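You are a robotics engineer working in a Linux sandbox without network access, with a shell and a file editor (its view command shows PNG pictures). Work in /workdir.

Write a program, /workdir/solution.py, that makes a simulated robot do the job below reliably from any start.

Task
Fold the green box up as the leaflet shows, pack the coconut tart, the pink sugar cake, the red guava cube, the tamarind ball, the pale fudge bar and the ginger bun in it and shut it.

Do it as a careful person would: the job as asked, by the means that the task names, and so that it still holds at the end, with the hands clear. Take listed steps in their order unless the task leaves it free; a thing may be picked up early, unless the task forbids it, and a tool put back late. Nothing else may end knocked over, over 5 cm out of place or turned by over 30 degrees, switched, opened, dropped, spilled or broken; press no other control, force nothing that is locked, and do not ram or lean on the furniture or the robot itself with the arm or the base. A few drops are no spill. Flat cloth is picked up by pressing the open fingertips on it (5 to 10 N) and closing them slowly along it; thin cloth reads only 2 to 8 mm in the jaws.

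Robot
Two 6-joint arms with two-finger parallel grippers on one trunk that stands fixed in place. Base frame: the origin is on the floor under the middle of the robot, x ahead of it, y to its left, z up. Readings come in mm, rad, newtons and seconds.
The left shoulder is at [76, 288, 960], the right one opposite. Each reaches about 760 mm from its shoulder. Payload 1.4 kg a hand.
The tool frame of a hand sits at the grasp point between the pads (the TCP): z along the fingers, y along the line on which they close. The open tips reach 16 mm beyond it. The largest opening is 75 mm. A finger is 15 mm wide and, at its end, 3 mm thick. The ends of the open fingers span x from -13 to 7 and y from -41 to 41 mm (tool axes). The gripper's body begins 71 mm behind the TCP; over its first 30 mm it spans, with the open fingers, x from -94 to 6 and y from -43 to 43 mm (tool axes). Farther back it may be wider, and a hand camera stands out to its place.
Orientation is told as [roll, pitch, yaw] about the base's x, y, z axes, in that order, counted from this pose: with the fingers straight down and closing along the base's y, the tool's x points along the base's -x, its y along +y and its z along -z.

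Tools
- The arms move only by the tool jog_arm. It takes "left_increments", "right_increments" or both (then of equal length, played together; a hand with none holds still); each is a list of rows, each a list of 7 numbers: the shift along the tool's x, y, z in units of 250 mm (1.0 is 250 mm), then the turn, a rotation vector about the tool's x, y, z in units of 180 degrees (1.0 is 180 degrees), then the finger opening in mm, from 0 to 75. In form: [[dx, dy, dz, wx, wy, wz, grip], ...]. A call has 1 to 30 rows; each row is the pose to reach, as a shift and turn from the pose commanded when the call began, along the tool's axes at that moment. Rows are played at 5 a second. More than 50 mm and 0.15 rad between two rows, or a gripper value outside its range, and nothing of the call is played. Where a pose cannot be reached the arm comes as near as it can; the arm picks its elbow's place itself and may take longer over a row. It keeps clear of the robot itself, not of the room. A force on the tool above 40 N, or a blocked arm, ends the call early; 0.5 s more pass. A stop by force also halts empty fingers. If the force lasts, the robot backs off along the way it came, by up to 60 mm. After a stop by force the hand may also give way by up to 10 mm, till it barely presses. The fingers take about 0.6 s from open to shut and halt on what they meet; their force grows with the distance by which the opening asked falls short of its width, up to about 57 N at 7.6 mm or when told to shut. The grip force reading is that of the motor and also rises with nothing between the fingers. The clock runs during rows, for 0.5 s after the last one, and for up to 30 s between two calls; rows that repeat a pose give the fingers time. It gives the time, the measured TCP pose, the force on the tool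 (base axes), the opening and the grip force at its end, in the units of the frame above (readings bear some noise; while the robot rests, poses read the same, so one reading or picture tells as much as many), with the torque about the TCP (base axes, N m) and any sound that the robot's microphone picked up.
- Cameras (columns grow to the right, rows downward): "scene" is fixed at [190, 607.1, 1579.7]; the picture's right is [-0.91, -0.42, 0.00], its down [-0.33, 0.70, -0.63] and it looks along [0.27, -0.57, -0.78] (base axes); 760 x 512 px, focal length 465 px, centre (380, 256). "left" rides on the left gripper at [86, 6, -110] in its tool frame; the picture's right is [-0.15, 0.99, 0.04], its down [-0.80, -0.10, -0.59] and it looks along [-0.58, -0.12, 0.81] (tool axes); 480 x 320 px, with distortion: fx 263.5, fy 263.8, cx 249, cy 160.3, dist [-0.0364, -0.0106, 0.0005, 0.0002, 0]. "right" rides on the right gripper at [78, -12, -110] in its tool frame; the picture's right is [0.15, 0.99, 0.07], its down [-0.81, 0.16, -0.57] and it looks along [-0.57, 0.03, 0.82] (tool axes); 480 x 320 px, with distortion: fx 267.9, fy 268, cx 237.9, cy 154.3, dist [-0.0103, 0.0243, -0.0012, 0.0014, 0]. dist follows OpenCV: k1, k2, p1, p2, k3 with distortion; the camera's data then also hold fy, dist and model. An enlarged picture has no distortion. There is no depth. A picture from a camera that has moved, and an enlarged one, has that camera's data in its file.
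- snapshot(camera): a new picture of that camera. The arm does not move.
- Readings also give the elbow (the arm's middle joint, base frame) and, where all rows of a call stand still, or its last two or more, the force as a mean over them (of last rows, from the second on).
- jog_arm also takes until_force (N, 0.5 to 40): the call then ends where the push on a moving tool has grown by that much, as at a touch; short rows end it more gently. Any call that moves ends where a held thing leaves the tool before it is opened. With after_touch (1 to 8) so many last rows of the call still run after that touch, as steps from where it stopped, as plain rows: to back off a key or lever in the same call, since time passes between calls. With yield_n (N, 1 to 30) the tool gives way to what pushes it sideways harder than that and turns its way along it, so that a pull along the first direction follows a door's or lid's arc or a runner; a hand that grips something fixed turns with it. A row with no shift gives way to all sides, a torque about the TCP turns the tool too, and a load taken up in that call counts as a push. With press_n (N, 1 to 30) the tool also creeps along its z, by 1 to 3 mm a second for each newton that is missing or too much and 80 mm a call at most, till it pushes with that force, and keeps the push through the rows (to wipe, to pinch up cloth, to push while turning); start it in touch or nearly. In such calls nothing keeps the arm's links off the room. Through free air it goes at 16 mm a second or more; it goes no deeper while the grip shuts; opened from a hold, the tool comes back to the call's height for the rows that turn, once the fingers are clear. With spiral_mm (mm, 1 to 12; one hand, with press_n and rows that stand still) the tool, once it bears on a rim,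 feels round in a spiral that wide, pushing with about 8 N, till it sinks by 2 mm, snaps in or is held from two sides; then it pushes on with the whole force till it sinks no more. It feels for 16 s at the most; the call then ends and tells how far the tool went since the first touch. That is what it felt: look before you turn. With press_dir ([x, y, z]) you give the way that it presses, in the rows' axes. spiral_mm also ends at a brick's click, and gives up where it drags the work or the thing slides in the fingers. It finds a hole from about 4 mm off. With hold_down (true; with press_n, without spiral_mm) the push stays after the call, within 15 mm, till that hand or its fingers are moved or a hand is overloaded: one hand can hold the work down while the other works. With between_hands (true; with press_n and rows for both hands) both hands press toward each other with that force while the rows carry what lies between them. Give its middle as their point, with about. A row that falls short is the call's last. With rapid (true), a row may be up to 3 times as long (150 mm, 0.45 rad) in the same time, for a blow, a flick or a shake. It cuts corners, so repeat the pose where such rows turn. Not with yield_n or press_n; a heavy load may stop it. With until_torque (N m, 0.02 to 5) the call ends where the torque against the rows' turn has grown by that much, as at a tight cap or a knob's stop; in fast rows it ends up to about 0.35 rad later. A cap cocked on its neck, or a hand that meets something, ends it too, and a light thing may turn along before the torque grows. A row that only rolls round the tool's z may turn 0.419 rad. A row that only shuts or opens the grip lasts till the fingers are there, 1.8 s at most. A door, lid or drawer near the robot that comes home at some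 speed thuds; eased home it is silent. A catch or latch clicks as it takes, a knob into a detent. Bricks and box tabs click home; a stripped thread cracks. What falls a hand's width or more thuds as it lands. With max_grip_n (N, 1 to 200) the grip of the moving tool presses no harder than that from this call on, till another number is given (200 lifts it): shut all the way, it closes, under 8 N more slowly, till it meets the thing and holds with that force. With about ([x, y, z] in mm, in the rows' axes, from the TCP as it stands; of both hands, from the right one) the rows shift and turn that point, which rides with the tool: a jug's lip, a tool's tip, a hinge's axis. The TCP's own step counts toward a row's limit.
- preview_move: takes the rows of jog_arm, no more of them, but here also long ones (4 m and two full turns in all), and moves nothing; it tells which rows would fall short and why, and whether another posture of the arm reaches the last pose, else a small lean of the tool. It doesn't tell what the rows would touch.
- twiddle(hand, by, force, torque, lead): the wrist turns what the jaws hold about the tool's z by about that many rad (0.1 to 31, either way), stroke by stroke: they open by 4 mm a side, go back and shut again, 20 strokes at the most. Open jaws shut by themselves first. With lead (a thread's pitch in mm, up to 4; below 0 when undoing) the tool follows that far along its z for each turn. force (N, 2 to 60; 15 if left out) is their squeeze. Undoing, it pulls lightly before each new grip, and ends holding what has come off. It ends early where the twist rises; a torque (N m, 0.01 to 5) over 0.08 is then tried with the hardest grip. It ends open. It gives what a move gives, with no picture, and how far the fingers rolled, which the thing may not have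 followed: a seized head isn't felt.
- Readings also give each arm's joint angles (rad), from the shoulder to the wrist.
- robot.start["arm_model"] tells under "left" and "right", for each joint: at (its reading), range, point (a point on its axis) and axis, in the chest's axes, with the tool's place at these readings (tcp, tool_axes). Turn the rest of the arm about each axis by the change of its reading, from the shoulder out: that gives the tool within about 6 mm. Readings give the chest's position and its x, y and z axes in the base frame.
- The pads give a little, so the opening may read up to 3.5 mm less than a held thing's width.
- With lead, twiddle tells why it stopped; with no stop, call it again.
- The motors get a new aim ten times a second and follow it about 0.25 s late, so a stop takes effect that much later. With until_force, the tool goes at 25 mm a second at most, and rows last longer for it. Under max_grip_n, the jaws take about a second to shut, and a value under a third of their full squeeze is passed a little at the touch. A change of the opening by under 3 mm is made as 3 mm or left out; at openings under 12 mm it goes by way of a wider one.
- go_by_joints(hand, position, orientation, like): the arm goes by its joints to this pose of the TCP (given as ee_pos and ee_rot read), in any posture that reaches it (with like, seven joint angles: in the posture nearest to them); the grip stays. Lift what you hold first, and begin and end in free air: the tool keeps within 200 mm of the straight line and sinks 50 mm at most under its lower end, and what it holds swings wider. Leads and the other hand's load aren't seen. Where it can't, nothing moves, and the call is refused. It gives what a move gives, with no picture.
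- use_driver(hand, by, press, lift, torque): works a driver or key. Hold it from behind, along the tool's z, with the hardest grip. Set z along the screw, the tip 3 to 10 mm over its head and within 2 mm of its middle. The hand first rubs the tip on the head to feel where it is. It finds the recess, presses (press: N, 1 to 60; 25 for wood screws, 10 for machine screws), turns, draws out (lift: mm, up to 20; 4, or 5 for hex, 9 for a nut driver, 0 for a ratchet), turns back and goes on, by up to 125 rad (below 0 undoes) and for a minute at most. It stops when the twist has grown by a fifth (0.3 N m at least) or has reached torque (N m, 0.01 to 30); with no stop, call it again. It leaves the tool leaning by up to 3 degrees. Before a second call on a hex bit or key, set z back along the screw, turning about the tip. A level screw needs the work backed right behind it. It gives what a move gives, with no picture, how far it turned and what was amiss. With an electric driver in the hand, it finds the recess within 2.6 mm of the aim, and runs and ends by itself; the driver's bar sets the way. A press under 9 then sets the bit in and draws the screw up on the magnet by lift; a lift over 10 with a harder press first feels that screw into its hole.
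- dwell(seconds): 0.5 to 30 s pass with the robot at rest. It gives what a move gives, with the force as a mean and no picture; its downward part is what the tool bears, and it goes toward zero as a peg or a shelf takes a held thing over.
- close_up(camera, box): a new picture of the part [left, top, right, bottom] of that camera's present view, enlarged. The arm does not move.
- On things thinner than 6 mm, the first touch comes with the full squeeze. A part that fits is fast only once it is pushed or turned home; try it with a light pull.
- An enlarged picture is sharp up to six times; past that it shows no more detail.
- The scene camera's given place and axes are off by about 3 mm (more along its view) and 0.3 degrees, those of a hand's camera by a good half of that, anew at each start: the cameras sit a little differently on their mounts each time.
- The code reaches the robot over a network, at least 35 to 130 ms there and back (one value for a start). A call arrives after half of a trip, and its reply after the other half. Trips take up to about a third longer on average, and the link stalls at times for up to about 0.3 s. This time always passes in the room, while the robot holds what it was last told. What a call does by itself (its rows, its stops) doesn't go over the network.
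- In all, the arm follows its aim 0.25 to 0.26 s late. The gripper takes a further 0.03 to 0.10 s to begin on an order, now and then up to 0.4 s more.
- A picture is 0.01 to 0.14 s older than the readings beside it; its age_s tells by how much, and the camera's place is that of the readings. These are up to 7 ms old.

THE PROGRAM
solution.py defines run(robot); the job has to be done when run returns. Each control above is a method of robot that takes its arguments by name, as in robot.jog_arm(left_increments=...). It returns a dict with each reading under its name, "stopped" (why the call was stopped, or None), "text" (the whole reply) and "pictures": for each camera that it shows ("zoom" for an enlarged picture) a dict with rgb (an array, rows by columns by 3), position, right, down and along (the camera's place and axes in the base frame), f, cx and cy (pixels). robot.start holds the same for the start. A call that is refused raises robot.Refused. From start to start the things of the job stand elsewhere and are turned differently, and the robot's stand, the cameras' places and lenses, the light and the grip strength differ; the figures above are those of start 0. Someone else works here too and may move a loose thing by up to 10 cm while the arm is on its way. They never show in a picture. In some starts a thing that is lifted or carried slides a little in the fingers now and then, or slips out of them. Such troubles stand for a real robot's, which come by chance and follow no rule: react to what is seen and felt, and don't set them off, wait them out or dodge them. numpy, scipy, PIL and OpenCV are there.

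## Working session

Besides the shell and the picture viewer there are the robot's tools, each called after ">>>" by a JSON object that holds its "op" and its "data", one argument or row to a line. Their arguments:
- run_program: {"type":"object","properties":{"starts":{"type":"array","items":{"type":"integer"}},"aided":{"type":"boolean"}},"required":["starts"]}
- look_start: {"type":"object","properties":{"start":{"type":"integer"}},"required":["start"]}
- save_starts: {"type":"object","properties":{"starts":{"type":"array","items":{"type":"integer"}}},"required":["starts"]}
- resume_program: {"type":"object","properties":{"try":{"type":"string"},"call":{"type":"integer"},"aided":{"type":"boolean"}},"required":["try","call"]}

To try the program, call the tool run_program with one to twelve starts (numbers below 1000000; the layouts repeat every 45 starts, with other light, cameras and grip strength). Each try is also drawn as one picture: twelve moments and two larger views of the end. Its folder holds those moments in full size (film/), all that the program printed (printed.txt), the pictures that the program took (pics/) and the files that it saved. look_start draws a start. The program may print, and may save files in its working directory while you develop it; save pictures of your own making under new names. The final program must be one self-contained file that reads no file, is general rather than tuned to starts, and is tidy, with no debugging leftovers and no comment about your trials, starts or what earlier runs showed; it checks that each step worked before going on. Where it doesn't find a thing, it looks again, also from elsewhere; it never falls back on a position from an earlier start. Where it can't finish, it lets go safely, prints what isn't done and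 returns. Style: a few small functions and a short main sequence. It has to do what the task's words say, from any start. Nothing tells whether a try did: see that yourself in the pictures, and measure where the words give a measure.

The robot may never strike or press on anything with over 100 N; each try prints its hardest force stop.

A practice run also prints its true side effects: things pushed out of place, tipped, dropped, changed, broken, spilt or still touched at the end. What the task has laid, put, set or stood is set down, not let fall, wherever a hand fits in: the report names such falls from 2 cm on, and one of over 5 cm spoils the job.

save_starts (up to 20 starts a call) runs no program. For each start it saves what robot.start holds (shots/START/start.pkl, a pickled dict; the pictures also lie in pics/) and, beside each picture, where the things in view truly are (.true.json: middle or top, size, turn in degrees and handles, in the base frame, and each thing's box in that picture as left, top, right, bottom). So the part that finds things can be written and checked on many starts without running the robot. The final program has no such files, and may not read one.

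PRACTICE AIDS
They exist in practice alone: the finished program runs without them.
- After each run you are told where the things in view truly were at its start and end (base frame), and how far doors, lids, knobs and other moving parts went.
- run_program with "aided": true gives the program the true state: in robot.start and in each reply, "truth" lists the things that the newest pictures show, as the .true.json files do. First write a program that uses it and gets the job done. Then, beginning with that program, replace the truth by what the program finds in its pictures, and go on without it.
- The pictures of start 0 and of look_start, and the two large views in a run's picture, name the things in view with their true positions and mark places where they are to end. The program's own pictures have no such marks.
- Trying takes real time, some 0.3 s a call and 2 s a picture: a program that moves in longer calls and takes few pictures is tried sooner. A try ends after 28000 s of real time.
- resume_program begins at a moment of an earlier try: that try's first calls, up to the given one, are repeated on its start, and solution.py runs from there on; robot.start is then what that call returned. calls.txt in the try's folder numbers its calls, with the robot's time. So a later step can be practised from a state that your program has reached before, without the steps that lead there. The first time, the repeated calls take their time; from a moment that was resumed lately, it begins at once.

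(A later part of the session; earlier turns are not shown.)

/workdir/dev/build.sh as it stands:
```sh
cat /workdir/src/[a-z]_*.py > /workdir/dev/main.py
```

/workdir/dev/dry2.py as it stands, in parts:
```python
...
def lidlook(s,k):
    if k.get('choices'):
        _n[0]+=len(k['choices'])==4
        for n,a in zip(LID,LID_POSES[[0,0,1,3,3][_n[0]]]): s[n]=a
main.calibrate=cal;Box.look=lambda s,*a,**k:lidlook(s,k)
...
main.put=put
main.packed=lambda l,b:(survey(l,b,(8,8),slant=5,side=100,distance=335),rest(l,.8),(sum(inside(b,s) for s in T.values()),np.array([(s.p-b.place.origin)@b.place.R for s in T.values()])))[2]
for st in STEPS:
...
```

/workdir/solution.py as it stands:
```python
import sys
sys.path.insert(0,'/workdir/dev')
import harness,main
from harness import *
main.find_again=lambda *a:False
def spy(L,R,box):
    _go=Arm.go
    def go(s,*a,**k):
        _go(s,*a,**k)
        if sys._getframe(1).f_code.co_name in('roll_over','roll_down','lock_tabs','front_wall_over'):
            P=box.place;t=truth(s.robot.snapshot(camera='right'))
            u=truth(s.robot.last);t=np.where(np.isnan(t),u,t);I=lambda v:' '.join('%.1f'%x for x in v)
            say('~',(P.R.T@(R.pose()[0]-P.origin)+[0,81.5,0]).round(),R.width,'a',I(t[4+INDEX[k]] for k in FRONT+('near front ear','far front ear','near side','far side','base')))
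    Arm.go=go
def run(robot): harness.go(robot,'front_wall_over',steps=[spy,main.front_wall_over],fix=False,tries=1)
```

```bash
cd /workdir && cat src/f_pack.py src/g_shut.py
```

```text
# ---------------------------------------------------------------- packing

# Tint is log(red / green), log(green / blue). Size and middle are those of the coloured part.
Kind = namedtuple("Kind", "tint size middle round")
KINDS = {"coconut tart": Kind((0.28, 0.5), (45, 45, 20), 10, True),
         "pink sugar cake": Kind((0.4, -0.17), (41, 35, 10), 18, False),
         "red guava cube": Kind((0.75, -0.06), (34, 32, 24), 12, False),
         "tamarind ball": Kind((0.25, 0.3), (36, 36, 27), 13, True),
         "pale fudge bar": Kind((0.11, 0.28), (46, 26, 21), 10, False),
         "ginger bun": Kind((0.33, 0.85), (48, 48, 23), 11, True)}
Sweet = namedtuple("Sweet", "name p yaw whole")
FLOOR, GENTLE = 3.5, 2
SLOTS = [(x, y) for y in (36, -23) for x in (58, 0, -58)]


def patches(chart):
    """The patches of a chart that are wide enough for a sweet, parted at their necks."""
    cores, count = ndimage.label(ndimage.distance_transform_edt(chart) > 6.5, np.ones((3, 3)))
    gap, nearest = ndimage.distance_transform_edt(cores == 0, return_indices=True)
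    labels = cores[tuple(nearest)] * chart * (gap < 14)
    return [labels == label + 1 for label in range(count)]


def sweets_in(view, table):
    """The sweets in a view, as patches warmer than what lies around them. A whole one shows just its outline."""
    grid = np.moveaxis(np.mgrid[180:840:1.5, -680:400:1.5, :1], 0, -1)[:, :, 0]
    pixels = view.project(grid + (table + FLOOR + 12) * Z)
    clear = sample(view.clear, pixels) > 0
    red, green, blue = (np.log(sample(plane, pixels, 1) + 0.01) for plane in np.moveaxis(view.rgb, 2, 0))
    warmth = cv2.medianBlur((red - np.minimum(green, blue)) * (red > green) * clear, 3)
    warmth = ndimage.white_tophat(warmth, 45)
    chart = ndimage.binary_fill_holes(warmth > np.clip(0.36 * ndimage.maximum_filter(warmth, 13), 0.12, 0.23))
    for blob in patches(chart):
        blob = ndimage.binary_opening(ndimage.binary_fill_holes(blob & (warmth > 0.52 * np.median(warmth[blob]))))
        tint = np.median([red[blob] - green[blob], green[blob] - blue[blob]], axis=1)
        misfit, name, p, yaw = min(matched(view, pixels[blob], tint, name, table) for name in KINDS)
        if misfit < 16:
            yield Sweet(name, p, yaw, misfit < 6.5 and clear[ndimage.binary_dilation(blob)].all())


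def matched(view, spots, tint, name, table):
    """How badly a blob fits a kind of sweet, with the place and turn that fit best."""
    kind, directions = KINDS[name], polar(np.arange(0, 180, 10))
    points = view.on_level(spots, table + FLOOR + kind.middle)
    p, yaws = points.mean(0), np.arange(0, 1 if kind.round else 180, 4)
    shape = np.array(list(itertools.product(np.linspace(-1, 1, 6 if kind.round else 2), repeat=3)))
    shape = (unit(shape) if kind.round else shape) * kind.size / 2
    shadows = np.array([view.on_level(view.project(p + shape @ turn(Z, yaw).T), p[2]) for yaw in yaws])
    excess = np.ptp(points[:, :2] @ directions, axis=0) - np.ptp(shadows[..., :2] @ directions, axis=1)
    misfits = excess.std(1) + 0.4 * np.abs(excess.mean(1))
    hue = np.log(complex(*tint) / complex(*kind.tint))
    return misfits.min() + np.hypot(3 * hue.real, 10 * hue.imag), name, p, yaws[misfits.argmin()]


def bearing(arm, point):
    return np.degrees(np.arctan2(*(point - arm.points[0])[1::-1]))


def inside(box, sweet, margin=0):
    return (np.abs((sweet.p - box.place.origin) @ box.place.R)[:2] < np.add([105, 78], margin)).all()


def view_of(arm, target, height):
    """A picture of a point on the table from as straight above as the arm gets."""
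    back = -heading(bearing(arm, target))
    ways = (gaze(arm, target, target + height * Z + gap * back, back) for gap in range(20, 400, 15))
    arm.swing(first(arm, (way for way in ways if way.p[2] > target[2] + 70)))
    return hand_view(arm)


def searching_views(right, box):
    """Views of the table from near to far, and last from the fixed camera."""
    floor = box.place.origin * Z
    for spot in ((370, -150), (480, -150), (600, -170), (690, -190), (450, -400), (590, -430),
                 (340, 10), (500, 30), (300, -200), (320, -430), (690, -420)):
        yield view_of(right, floor + [*spot, 15], 270)
    rest(right, 1.2)
    yield scene_view(right.robot, floor + list(itertools.product((270, 760), (-520, 60), [0])))


def grasps(arm, middle, floor, least, turns=range(-90, 91, 6)):
    """Ways to hold a thing from all sides, each with the least lean that is within reach."""
    outward = bearing(arm, middle)
    for yaw in outward + np.array(turns):
        for tilt in range(least, 50, 3):
            R = turn(Z, yaw) @ turn(Y, -tilt) @ DOWN
            way = Way(middle + (floor + 0.09 * tilt - middle[2]) / R[2, 2] * R[:, 2] + 3 * R[:, 0], R, 0)
            if all(arm.solve(way._replace(p=way.p + step)) is not None for step in (5 * heading(outward), 60 * Z - 15 * R[:, 2])):
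                if min(way.p[0] + (R @ arm.eye)[0], way.p[0] - 100 * R[0, 0]) > 205:
                    yield yaw, tilt, way
                break


def backed(arm, way, back, up):
    return shifted(arm, way, up * Z - back * way.R[:, 2])


def pick(right, box, sweet, others, least, tried):
    """Take a sweet lightly by two sides that are free. Gives the hand's lean, or None if the sweet is not there."""
    kind, table = KINDS[sweet.name], box.place.origin[2]

    def cost(yaw, tilt, way):
        skew = 0 if kind.round else abs((yaw - sweet.yaw + 45) % 90 - 45)
        tips = way.p + np.outer([-0.5, 0.5], span(yaw) * way.R[:, 1])
        crowded = sum(np.maximum(0, KINDS[other.name].size[0] / 2 + 14 - apart(tips, other.p)).sum() for other in others)
        repeated = sum(apart(way.p, old.p) < 25 and abs(way.R[:, 1] @ old.R[:, 1]) > 0.9 for old in tried)
        return tilt + skew + 2 * crowded + 12 * repeated + 0.3 * span(yaw) + 0.1 * abs(yaw - bearing(right, way.p))

    def span(yaw):
        return min(75, 20 + (kind.size[0] if kind.round else np.abs(polar(yaw - sweet.yaw + 90)) @ kind.size[:2]))

    choices = list(grasps(right, sweet.p * [1, 1, 0] + (table + FLOOR + 11) * Z, table + FLOOR + 2, least))
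    if not choices:
        return None
    yaw, tilt, way = min(choices, key=lambda choice: cost(*choice))
    right.swing(backed(right, way._replace(grip=75), 55, 20))
    right.settle(backed(right, way._replace(grip=75), 32, 14), 4)
    seen = min(sweets_in(hand_view(right), table), key=lambda other: apart(other.p, sweet.p), default=None)
    familiar = any(apart(way.p, old.p) < 15 for old in tried)
    tried.append(way)
    if seen and seen.whole and apart(seen.p, sweet.p) < 16:
        way = shifted(right, way, (seen.p - sweet.p) * [1, 1, 0])
    elif not familiar and not (seen and apart(seen.p, sweet.p) < 16):
        return None
    way = way._replace(grip=span(yaw))
    right.settle(backed(right, way, 30, 3), 3)
    right.settle(way, 3)
    right.grip(0, GENTLE, 1.4)
    right.settle(backed(right, right.way, 0, 3), 2.5)  # fingers that rub on the tray do not shut
    for _ in range(4):
        width = right.width
        right.grip(0, GENTLE, 0.2)
        if width - right.width < 0.5:
            break
    return tilt


def berth(right, box, slot, tilt=0):
    """The lean and the way point for setting a sweet down in a slot, clear of the front wall."""
    least = min(tilt, 39 if slot[1] < 0 else 30)
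    choices = list(grasps(right, box.place.at(*slot, CARD + 11), box.place.origin[2] + CARD + 1, least, (-12, 0, 12)))
    if not choices:
        raise Trouble("the right hand cannot reach into the box")
    return min(choices, key=lambda choice: choice[1] + 0.2 * abs(choice[0] - 55))[1:]


def put(right, way):
    right.swing(backed(right, way, 15, 55))
    right.settle(backed(right, way, 0, 32), 3)
    if right.width > 12:
        right.settle(way, 3)
    right.taken_at = None
    right.grip(right.width + 9, GENTLE)
    right.go(backed(right, right.way, 28, 8), backed(right, right.way, 50, 50))


def transfer(right, way):
    """Lift the held sweet and set it down. If it slips out, the hand goes up and it is looked for again."""
    right.taken_at = right.way
    try:
        right.go(backed(right, right.way, 0, 16), backed(right, right.way, 25, 42), speed=80, wait=0.6)
        if right.width > 12:
            put(right, way)
    except Trouble as trouble:
        if "left the tool" not in str(trouble):
            raise
        right.taken_at = None
        right.go(backed(right, right.way._replace(grip=60), 40, 35))
    right.taken_at = None
    right.grip(75, GENTLE, 0)


def packed(left, box):
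    """How many sweets the left hand's camera sees in the box, and the points that they cover."""
    view = survey(left, box, (8, 8), slant=5, side=100, distance=335)
    rest(left, 0.8)
    grid = np.moveaxis(np.mgrid[-102:102:1.5, -72:90:1.5, :1], 0, -1)[:, :, 0]
    pixels = view.project(box.place.at(0, 0, 18) + grid @ box.place.R.T)
    redness = sample(np.log(view.rgb[..., 0] / view.rgb[..., 1]), pixels, 1)
    chart = sample(view.clear, pixels) & (redness > 0.25 * np.percentile(redness, 25))
    chart = ndimage.binary_opening(chart, iterations=3)
    return len(patches(chart)), grid[chart]


def fetch(right, box, slot, tried):
    """Bring the nearest loose sweet to a slot. Tells whether there was one."""
    table = box.place.origin[2]
    for view in searching_views(right, box):
        loose = [sweet for sweet in sweets_in(view, table) if not inside(box, sweet, 8)]
        for guess in sorted(loose, key=lambda sweet: apart(sweet.p, right.points[0])):
            near = sorted(sweets_in(view_of(right, guess.p, 205), table), key=lambda sweet: apart(sweet.p, guess.p))
            if near and apart(near[0].p, guess.p) < 30 and not inside(box, near[0], 8):
                tilt = pick(right, box, near[0], near[1:], max(0, berth(right, box, slot)[0] - 6), tried)
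                if tilt is not None:
                    transfer(right, berth(right, box, slot, tilt)[1])
                return True
    return False


def pack(left, right, box):
    tried = []
    for _ in range(20):
        rest(right, -0.3)
        seen, covered = packed(left, box)
        box.sweets, box.covered = box.sweets + (len(covered) > box.covered + 250), len(covered)
        if box.sweets == len(KINDS):
            return
        slot = max(SLOTS, key=lambda slot: apart(covered, [*slot, 0]).min(initial=24))
        if not fetch(right, box, slot, tried):
            break
    if seen < len(KINDS):
        raise Trouble(f"only {seen} sweets are seen in the box")


# ---------------------------------------------------------------- shutting

LID = "back", "lid", "near wing", "far wing"
# Standing, with the wings in, resting on the flap, and shut.
LID_POSES = (48, 28, 53, 53), (82, 61, 87, 87), (86, 80, 87, 87), (89, 93, 87, 87)


def on_lid(place, back, lid, x, along, depth):
    """A point so far along the lid from its crease, and so deep under it."""
    return place.at(x, *([81.5, CARD / 2] + 43.5 * polar(back) + along * polar(back + lid) + depth * polar(back + lid + 90)))


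def lid_over(left, right, box):
    """Push the lid over until it stands up by itself. The right hand keeps the box from sliding."""
    def way(back, lid, tilt, off=0, beyond=0, force=0):
        slope = max(0, 109 - tilt - back - lid)
        along, depth = np.array([154 + beyond, -4 - off]) - 27 * polar(slope)
        R = place.R @ turn(X, -tilt) @ turn(Y, -15 - max(0, tilt) / 3) @ DOWN
        return Way(on_lid(place, back, lid, 0, along, depth), R, 0, force * place.R @ [0, *polar(back + lid + 90 + slope)])

    def stop(y, z):
        return Way(place.at(0, y, z), lean(place.yaw + 80, 48), 0)

    if box["back"] + box["lid"] > 62:
        return
    bring(left, box, box.place.moved(*PACKING), tolerance=20)
    place, now = box.place, (box["back"], box["lid"], 70 - box["back"] - box["lid"])
    right.swing(stop(-130, 90))
    right.settle(stop(-95, 30), 3)
    right.go(stop(-82, 30), speed=30)
    left.swing(way(*now, off=15, beyond=70))
    left.go(way(*now, off=15))
    keys = (60, 3, 8), (75, 5, -9), (88, 8, -22), (88, 28, -22), (88, 45, -15), (88, 54, -8)
    left.go(way(*now), *(way(*key, force=2) for key in keys), speed=80, wait=10)
    box["back"], box["lid"] = 48, 26
    left.go(way(70, 45, -15), way(52, 30, -5), way(52, 28, -5, off=25), way(52, 28, -5, off=25, beyond=60), speed=60)
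    right.go(stop(-110, 40), stop(-220, 150))
    survey(left, box, (0, 20), "back", "lid", slant=10)
    if box["back"] + box["lid"] < 62:
        raise Trouble("the lid does not stand up")


def at_wing(place, side, back, lid, off, squeeze=0, down=0):
    """Shut fingers laid on the outside of a wing."""
    tilts, along = ((74, 3), 92) if side == FAR else ((42, -24), 80)
    tilt, depth = (np.interp(back + lid, [74, 150], ends) for ends in (tilts, (38, 30)))
    return Way(on_lid(place, back, lid, side * (97 + off), along, depth),
               place.R @ turn(X, -tilt) @ turn(Y, 21 * side) @ upright(Y), 0, place.R @ [-side * squeeze, 0, -down])


def wings_in(left, right, box):
    """Squeeze the wings between both hands and lower the lid until they are between the side walls."""
    bring(left, box, box.place.moved(*CLOSING), tolerance=9)
    place, now, hands = box.place, np.array([box["back"], box["lid"]]), {left: FAR, right: NEAR}
    for arm, side in hands.items():
        arm.swing(at_wing(place, side, *now, 74))
        arm.settle(at_wing(place, side, *now, 42), 3)
    keys = [(*now, 32, 0, 0), (*(now + 3), 0, 6, 0), (72, 40, 0, 6, 0),
            (88, 50, 0, 6, 0.5), (90, 64, 0, 6, 1), (90, 72, 0, 6, 1)]
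    trims = np.zeros((2, 3))
    for key in np.vstack([np.linspace(a, b, 5)[1:] for a, b in zip(keys, keys[1:])]):
        ways = [at_wing(place, side, *key) for side in hands.values()]
        left.go_both(*([shifted(arm, way, place.R @ trim)] for arm, way, trim in zip(hands, ways, trims)), 3)
        misses = np.array([way.p - arm.pose()[0] for way, arm in zip(ways, hands)]) @ place.R
        if misses[0, 0] - misses[1, 0] > 25:
            break  # a finger has slipped off its wing
        misses[:, 2] -= misses[:, 2].mean() * (key[4] == 0)
        trims = np.clip(trims + 0.6 * misses, [-10, -25, -25], [10, 25, 25])
    back = (90, 70, 14), (90, 66, 36), (88, 45, 36), (72, 40, 36), (55, 30, 36)
    left.go_both(*([shifted(arm, at_wing(place, side, *np.minimum(angles, key[:2]), 0), side * off * place.R @ X)
                    for *angles, off in back] for arm, side in hands.items()), 4)


def tuck_flap(left, right, box):
    """One fingertip lowers the lid while the other nudges the flap in behind the front wall."""
    def way(slope, along, tilt=3, force=1, up=0):
        R = box.place.R @ turn(X, tilt) @ upright(-X)
        return Way(on_lid(box.place, 88, slope - 88, 0, along, -2) - 35 * R[:, 1] + up * Z, R, 70, -force * Z, 35)

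    now = box["back"] + box["lid"]
    low = np.clip(now, 159, 168)
    left.swing(way(now, 110, -6, 0, up=65))
    left.settle(way(now, 110, 0, 0, up=25), 4)
    left.settle(way(low, 108), 3)
    left.go(way(low, 72)._replace(force=1.5 * box.place.R @ Y - Z), speed=30)
    follow(left, way, [(low, 72, 3), (172, 60, 3), (180, 66, -4)], 7)
    left.go(way(181, 70, -4, 10), speed=10, wait=4)
    left.go(way(179, 70, -4, 0), way(179, 70, -4, 0, up=60), speed=60)


def measure_lid(left, right, box):
    """Find the box from above, and measure from the side how far its lid is down."""
    worked(box.robot, overview, left, box, *LID, choices=LID_POSES)
    rest(left, 0.8)
    right.swing(vantage(right, box, (0, -10, 45), slant=58, distance=330))
    box.look(hand_view(right), *LID, choices=LID_POSES)
    rest(right, 0.6)


def shut(left, right, box):
    for _ in range(3):
        (wings_in if box["back"] + box["lid"] < 125 else tuck_flap)(left, right, box)
        measure_lid(left, right, box)
        if box["back"] + box["lid"] > 177:
            return
    raise Trouble("the lid is not shut")
```

```bash
cd /workdir/dev && sed -i 's/\[0,0,1,3,3\]/[0,1,1,3,3]/; s/np.array(\[(s.p-b.place.origin)@b.place.R for s in T.values()\])/np.array([(s.p-b.place.origin)@b.place.R for s in T.values() if inside(b,s)]*400).reshape(-1,3)/' dry2.py dry3.py && sh build.sh && nproc && time python3 dry2.py 0 && cat harness.py full.py
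```

```text
2
get_bearings 45 {}
sides_up 93 {'z': (20, 'sides_up:901>fold_up:831'), 'plate': (26, 'catch:798>grip:274')}
ears_in 46 {'z': (29, 'ears_in:972>hold_down:940'), 'hands': (33, 'ears_in:975>ear_in:958')}
front_wall_up 22 {}
front_wall_over 36 {'hands': (44, 'front_wall_over:1112>roll_down:1081')}
back_wall_up 12 {}
wings_up 92 {}
flap_in 53 {'z': (34, 'flap_in:1170>fold_up:831')}
set_down 11 {}
pack 117 {'plate': (11, 'transfer:1364>put:1355')}
lid_over 9 {}
shut 193 {'plate': (10, 'shut:1517>wings_in:1471')}
import main,pickle,os,time,traceback,builtins
from main import *
cv2.setNumThreads(1)
np.set_printoptions(linewidth=200,suppress=True,precision=1)
TRUE={'front':'front wall','top':'wall top','inner':'inner wall','back':'back wall','lid':'lid','flap':'lid flap'}
for a,b in(('near ','left '),('far ','right ')):
    for n in('side','front ear','back ear','wing'): TRUE[a+n]=b+n.replace('wing','lid wing')
G=dict(calls=0,frame=0*Z,step='',fix=False)
def say(*a):
    with open('log.txt','a') as f: builtins.print(G['calls'],*a,file=f)
main.print=lambda *a,**k:say('!!',*a)
class Proxy:
    def __init__(s,r): s.r,s.start,s.Refused=r,r.start,r.Refused
    def __getattr__(s,n):
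        f=getattr(s.r,n)
        def call(**k):
            G['calls']+=1;r=f(**k);s.last=r
            if r.get('stopped'): say('stop',sys._getframe(3).f_code.co_name,r['stopped'][:100])
            if 'heard:' in r['text']: say('heard',r['text'].partition('heard:')[2].partition('\n')[0])
            return r
        return call
def truth(r):
    s=np.full(19,np.nan);T={t['name']:t for t in r.get('truth',[])}
    for n,t in TRUE.items():
        for k,v in T.items():
            if 'now' in v and k[10:]==t: s[4+INDEX[n]]=v['now']
    b=T.get('green box')
    if b:
        s[:2]=b['centre'][:2]-turn(Z,b['yaw'])[:2,1]*81.5*(1-polar(b['tilt'])[0])+G['frame'][:2];s[3]=b['yaw'];s[4]=b['tilt'];s[4+INDEX['back']]-=b['tilt']
    return s
def diff(a,t):
    d=a-t;d[3]=(d[3]+90)%180-90;return d
_look=Box.look
def look(s,view,*moved,**k):
    prior=s.state.copy();err=None
    try: _look(s,view,*moved,**k)
    except Trouble as e: err=e
    t=truth(s.robot.last);d=diff(s.state,t)
    bad={n:(round(s[n]),round(t[4+i])) for n,i in INDEX.items() if abs(d[4+i])>4 or(n in moved and t[4+i]==t[4+i])}
    say('look',s.state[[0,1,3]].round(),'err',d[[0,1,3]],'sup %.2f'%G['fit'].support,bad,err or '')
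    with open('looks.pkl','ab') as f: pickle.dump((G['calls'],G['step'],moved,prior,t,[*s.robot.last['pictures'].values()][0],G['view'].p,G['view'].R,np.packbits(G['view'].clear)),f)
    if G['fix'] and(err or(np.abs(d)>[7,7,9,4]+[9]*15).any()):
        say('FIXED');s.state=s.state-np.nan_to_num(d);s.seen=s.state.copy()
    elif err: raise err
    L=G['L'];pickle.dump((L,L.other,s,G['calls'],G['frame']),open('at%d.pkl'%G['calls'],'wb'))
Box.look=look
_fit=main.fit
def fit(view,*a,**k):
    f=_fit(view,*a,**k)
    if G.get('view') is not view or f.support>G['fit'].support: G.update(view=view,fit=f)
    return f
main.fit=fit
_cal=main.calibrate
def calibrate(arm,state,ways):
    G['frame']=0*Z;t=truth(G['start']);G['frame']=np.nan_to_num(state[:3]-t[:3])
    _cal(arm,state,ways);say('cal',arm.name,(arm.offset*1000).round(),arm.shift,'frame',G['frame'])
main.calibrate=calibrate
def traced(name):
    f=getattr(main,name)
    def g(arm,*a,**k):
        try: return f(arm,*a,**k)
        finally: say(' ',name,'w',arm.width,'e',(arm.pose()[0]-arm.way.p).round(),'f',arm.way.force.round())
    setattr(main,name,g)
for n in('catch','pinch','follow'): traced(n)
Arm.taken_at=None
Arm.__getstate__=lambda s:{**s.__dict__,'robot':None,'reply':{k:v for k,v in s.reply.items() if k not in('pictures','truth')}}
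Box.__getstate__=lambda s:{**s.__dict__,'robot':None,'last':None}
def go(robot,resume=None,at=None,until=None,fix=False,steps=None,tries=3):
    r=Proxy(robot);G['fix']=fix;names=[s.__name__ for s in STEPS]
    if robot.start['t']:
        import glob
        def gap(f): a=pickle.load(open(f,'rb'))[0].reply;return abs(a['t']-robot.start['t'])+sum(np.abs(np.subtract(a[k],robot.start[k])).sum() for k in('left_ee_pos','right_ee_pos'))
        f=min(glob.glob('/workdir/runs/*/%s.pkl'%('at%d'%at if at else resume)),key=gap);say(f,gap(f))
        L,R,box,G['calls'],G['frame']=pickle.load(open(f,'rb'));i=names.index(resume) if resume in names else 0
        box.sweets=getattr(box,'sweets',0);box.covered=getattr(box,'covered',0);L.robot=R.robot=box.robot=r;q=L.q;L.read(robot.start);say('resumed',np.abs(q-L.q).max())
    else:
        G['start']=robot.start;box=Box(r);L,R=Arm(r,'left',box),Arm(r,'right',box);L.other,R.other=R,L;i=0
    t0=time.time();G['L']=L;L.box=R.box=box
    for step in steps or STEPS[i:]:
        G['step']=n=step.__name__;pickle.dump((L,R,box,G['calls'],G['frame']),open(n+'.pkl','wb'));say('STEP',n,'t',L.reply['t'],'real',round(time.time()-t0))
        if n==until: break
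        try: ok=attempt(step,L,R,box,tries)
        except Exception: say(traceback.format_exc());ok=False
        if not ok: builtins.print('FAILED',n);break
    else: pickle.dump((L,R,box,G['calls'],G['frame']),open('end.pkl','wb'));say('END real',round(time.time()-t0))

def watch(box,names,arms=('right',),cam='right',when=lambda:True):
    _play=Arm.play
    def play(s,*a):
        _play(s,*a)
        if s.name in arms and when():
            t=truth(s.robot.snapshot(camera=cam or s.name));P=box.place;I=lambda v:' '.join('%.0f'%x for x in v)
            say('tip',I(P.R.T@(s.pose()[0]-P.origin)),'f',I(P.R.T@s.way.force),'w',s.width,'a',I(t[4+INDEX[n]] for n in names),'d',I(t[:2]-P.origin[:2]) )
    Arm.play=play
def peek(box,names,funcs,cam=None):
    """log the true angles after each go() called straight from these functions"""
    on=[0];watch(box,names,('left','right'),cam,lambda:on[0]);_go=Arm.go
    def go(s,*a,**k):
        on[0]=sys._getframe(1).f_code.co_name in funcs
        try: _go(s,*a,**k)
        finally: on[0]=0
    Arm.go=go
import sys
def rel(box,s):
    T={t['name']:t for t in box.robot.last.get('truth',[]) if t['name'] in KINDS}
    if not T: return ''
    t=min(T.values(),key=lambda t:apart(t['centre']+G['frame'],s.p));return t['name'][:4],(s.p-t['centre']-G['frame'])[:2].round()
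_sw=main.sweets_in
def sweets_in(view,table):
    r=list(_sw(view,table));G['sw']=r
    with open('sweets.pkl','ab') as f: pickle.dump((G['calls'],np.float16(view.rgb),view.K,view.p,view.R,np.packbits(view.clear),table),f)
    return r
main.sweets_in=sweets_in
_pick=main.pick
def pick(right,box,sweet,*a):
    e=rel(box,sweet);r=_pick(right,box,sweet,*a);s=min(G['sw'],key=lambda s:apart(s.p,sweet.p),default=None)
    say('pick',sweet.name[:4],int(sweet.whole),*e,s and(int(s.whole),(s.p-sweet.p)[:2].round()),'tilt',r,'w',right.width);return r
main.pick=pick
_packed=main.packed
def packed(left,box):
    r=_packed(left,box);P=box.place
    say('in',r[0],len(r[1]),*['%s %d %d t%d'%(t['name'][:2],*((t['centre']+G['frame']-P.origin)@P.R)[:2],t['tilt']) for t in box.robot.last.get('truth',[]) if t['name'] in KINDS and t['centre'][1]>60][-6 if r[0]>4 else 9:]);return r
main.packed=packed

def spy_shut():
    I=lambda v:' '.join('%.0f'%x for x in v);_play=Arm.play;n=[0]
    def play(s,*a):
        _play(s,*a)
        f=sys._getframe(2).f_code.co_name;g=sys._getframe(3).f_code.co_name
        if G['step']=='shut' and (sys._getframe(1).f_code.co_name=='go_both' or 'tuck_flap' in (f,g,sys._getframe(4).f_code.co_name)):
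            n[0]+=1
            if n[0]%2 and f!='tuck_flap': return
            t=truth(s.robot.snapshot(camera='left'));P=Place(np.r_[t[:2],s.box.state[2]],s.box.place.yaw+diff(t,s.box.state)[3])
            say('~',*[x for a in ([s,s.other] if f=='wings_in' else [s]) for x in (a.name[0],I(P.R.T@(a.pose()[0]-P.origin)))],'f',I(P.R.T@s.way.force),'a',I(t[4+INDEX[k]] for k in LID+('flap',)),'d',I(P.R.T[:2,:2]@(t[:2]-s.box.state[:2])),'%.0f'%(P.yaw-s.box.place.yaw))
    Arm.play=play

def spy_roll(rows=6,funcs=('roll_over',)):
    I=lambda v:' '.join('%.0f'%x for x in v);_play=Arm.play;n=[0]
    def play(s,path,options,others=None):
        fr=[sys._getframe(k).f_code.co_name for k in (2,3)]
        if s.name!='right' or not set(fr)&set(funcs): return _play(s,path,options,others)
        for i in range(0,len(path),rows):
            _play(s,path[i:i+rows],options);n[0]+=1
            if fr[0]=='follow' and n[0]%3: continue
            t=truth(s.robot.snapshot(camera='right'));P=s.box.place
            say('~',I(P.R.T@(s.pose()[0]+s.width/2*s.pose()[1][:,1]-P.origin)+[0,81.5,0]),'w%.0f'%s.width,'f',I((P.R.T@s.way.force)[1:]),'a',I(t[4+INDEX[k]] for k in FRONT+('near front ear','near side','base')),'d',I(t[:2]-P.origin[:2]),'L',I(np.degrees(log(s.other.pose()[1]@s.other.way.R.T))))
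    Arm.play=play
import sys
sys.path.insert(0,'/workdir/dev')
import harness,main
harness.spy_shut()
def run(robot): harness.go(robot,fix=False,tries=4)
real	0m15.479s
user	0m15.326s
sys	0m0.249s
```

```bash
cd /workdir/dev && (for l in 0 2 4 6 8 10 12 14 16 18; do python3 dry3.py $l $l; done & for l in 1 3 5 7 9 11 13 15 17 19; do python3 dry3.py $l $l; done; wait)
```

```text
(no output)
```

```bash
cd /workdir && cp dev/full.py solution.py
```

```text
(no output)
```

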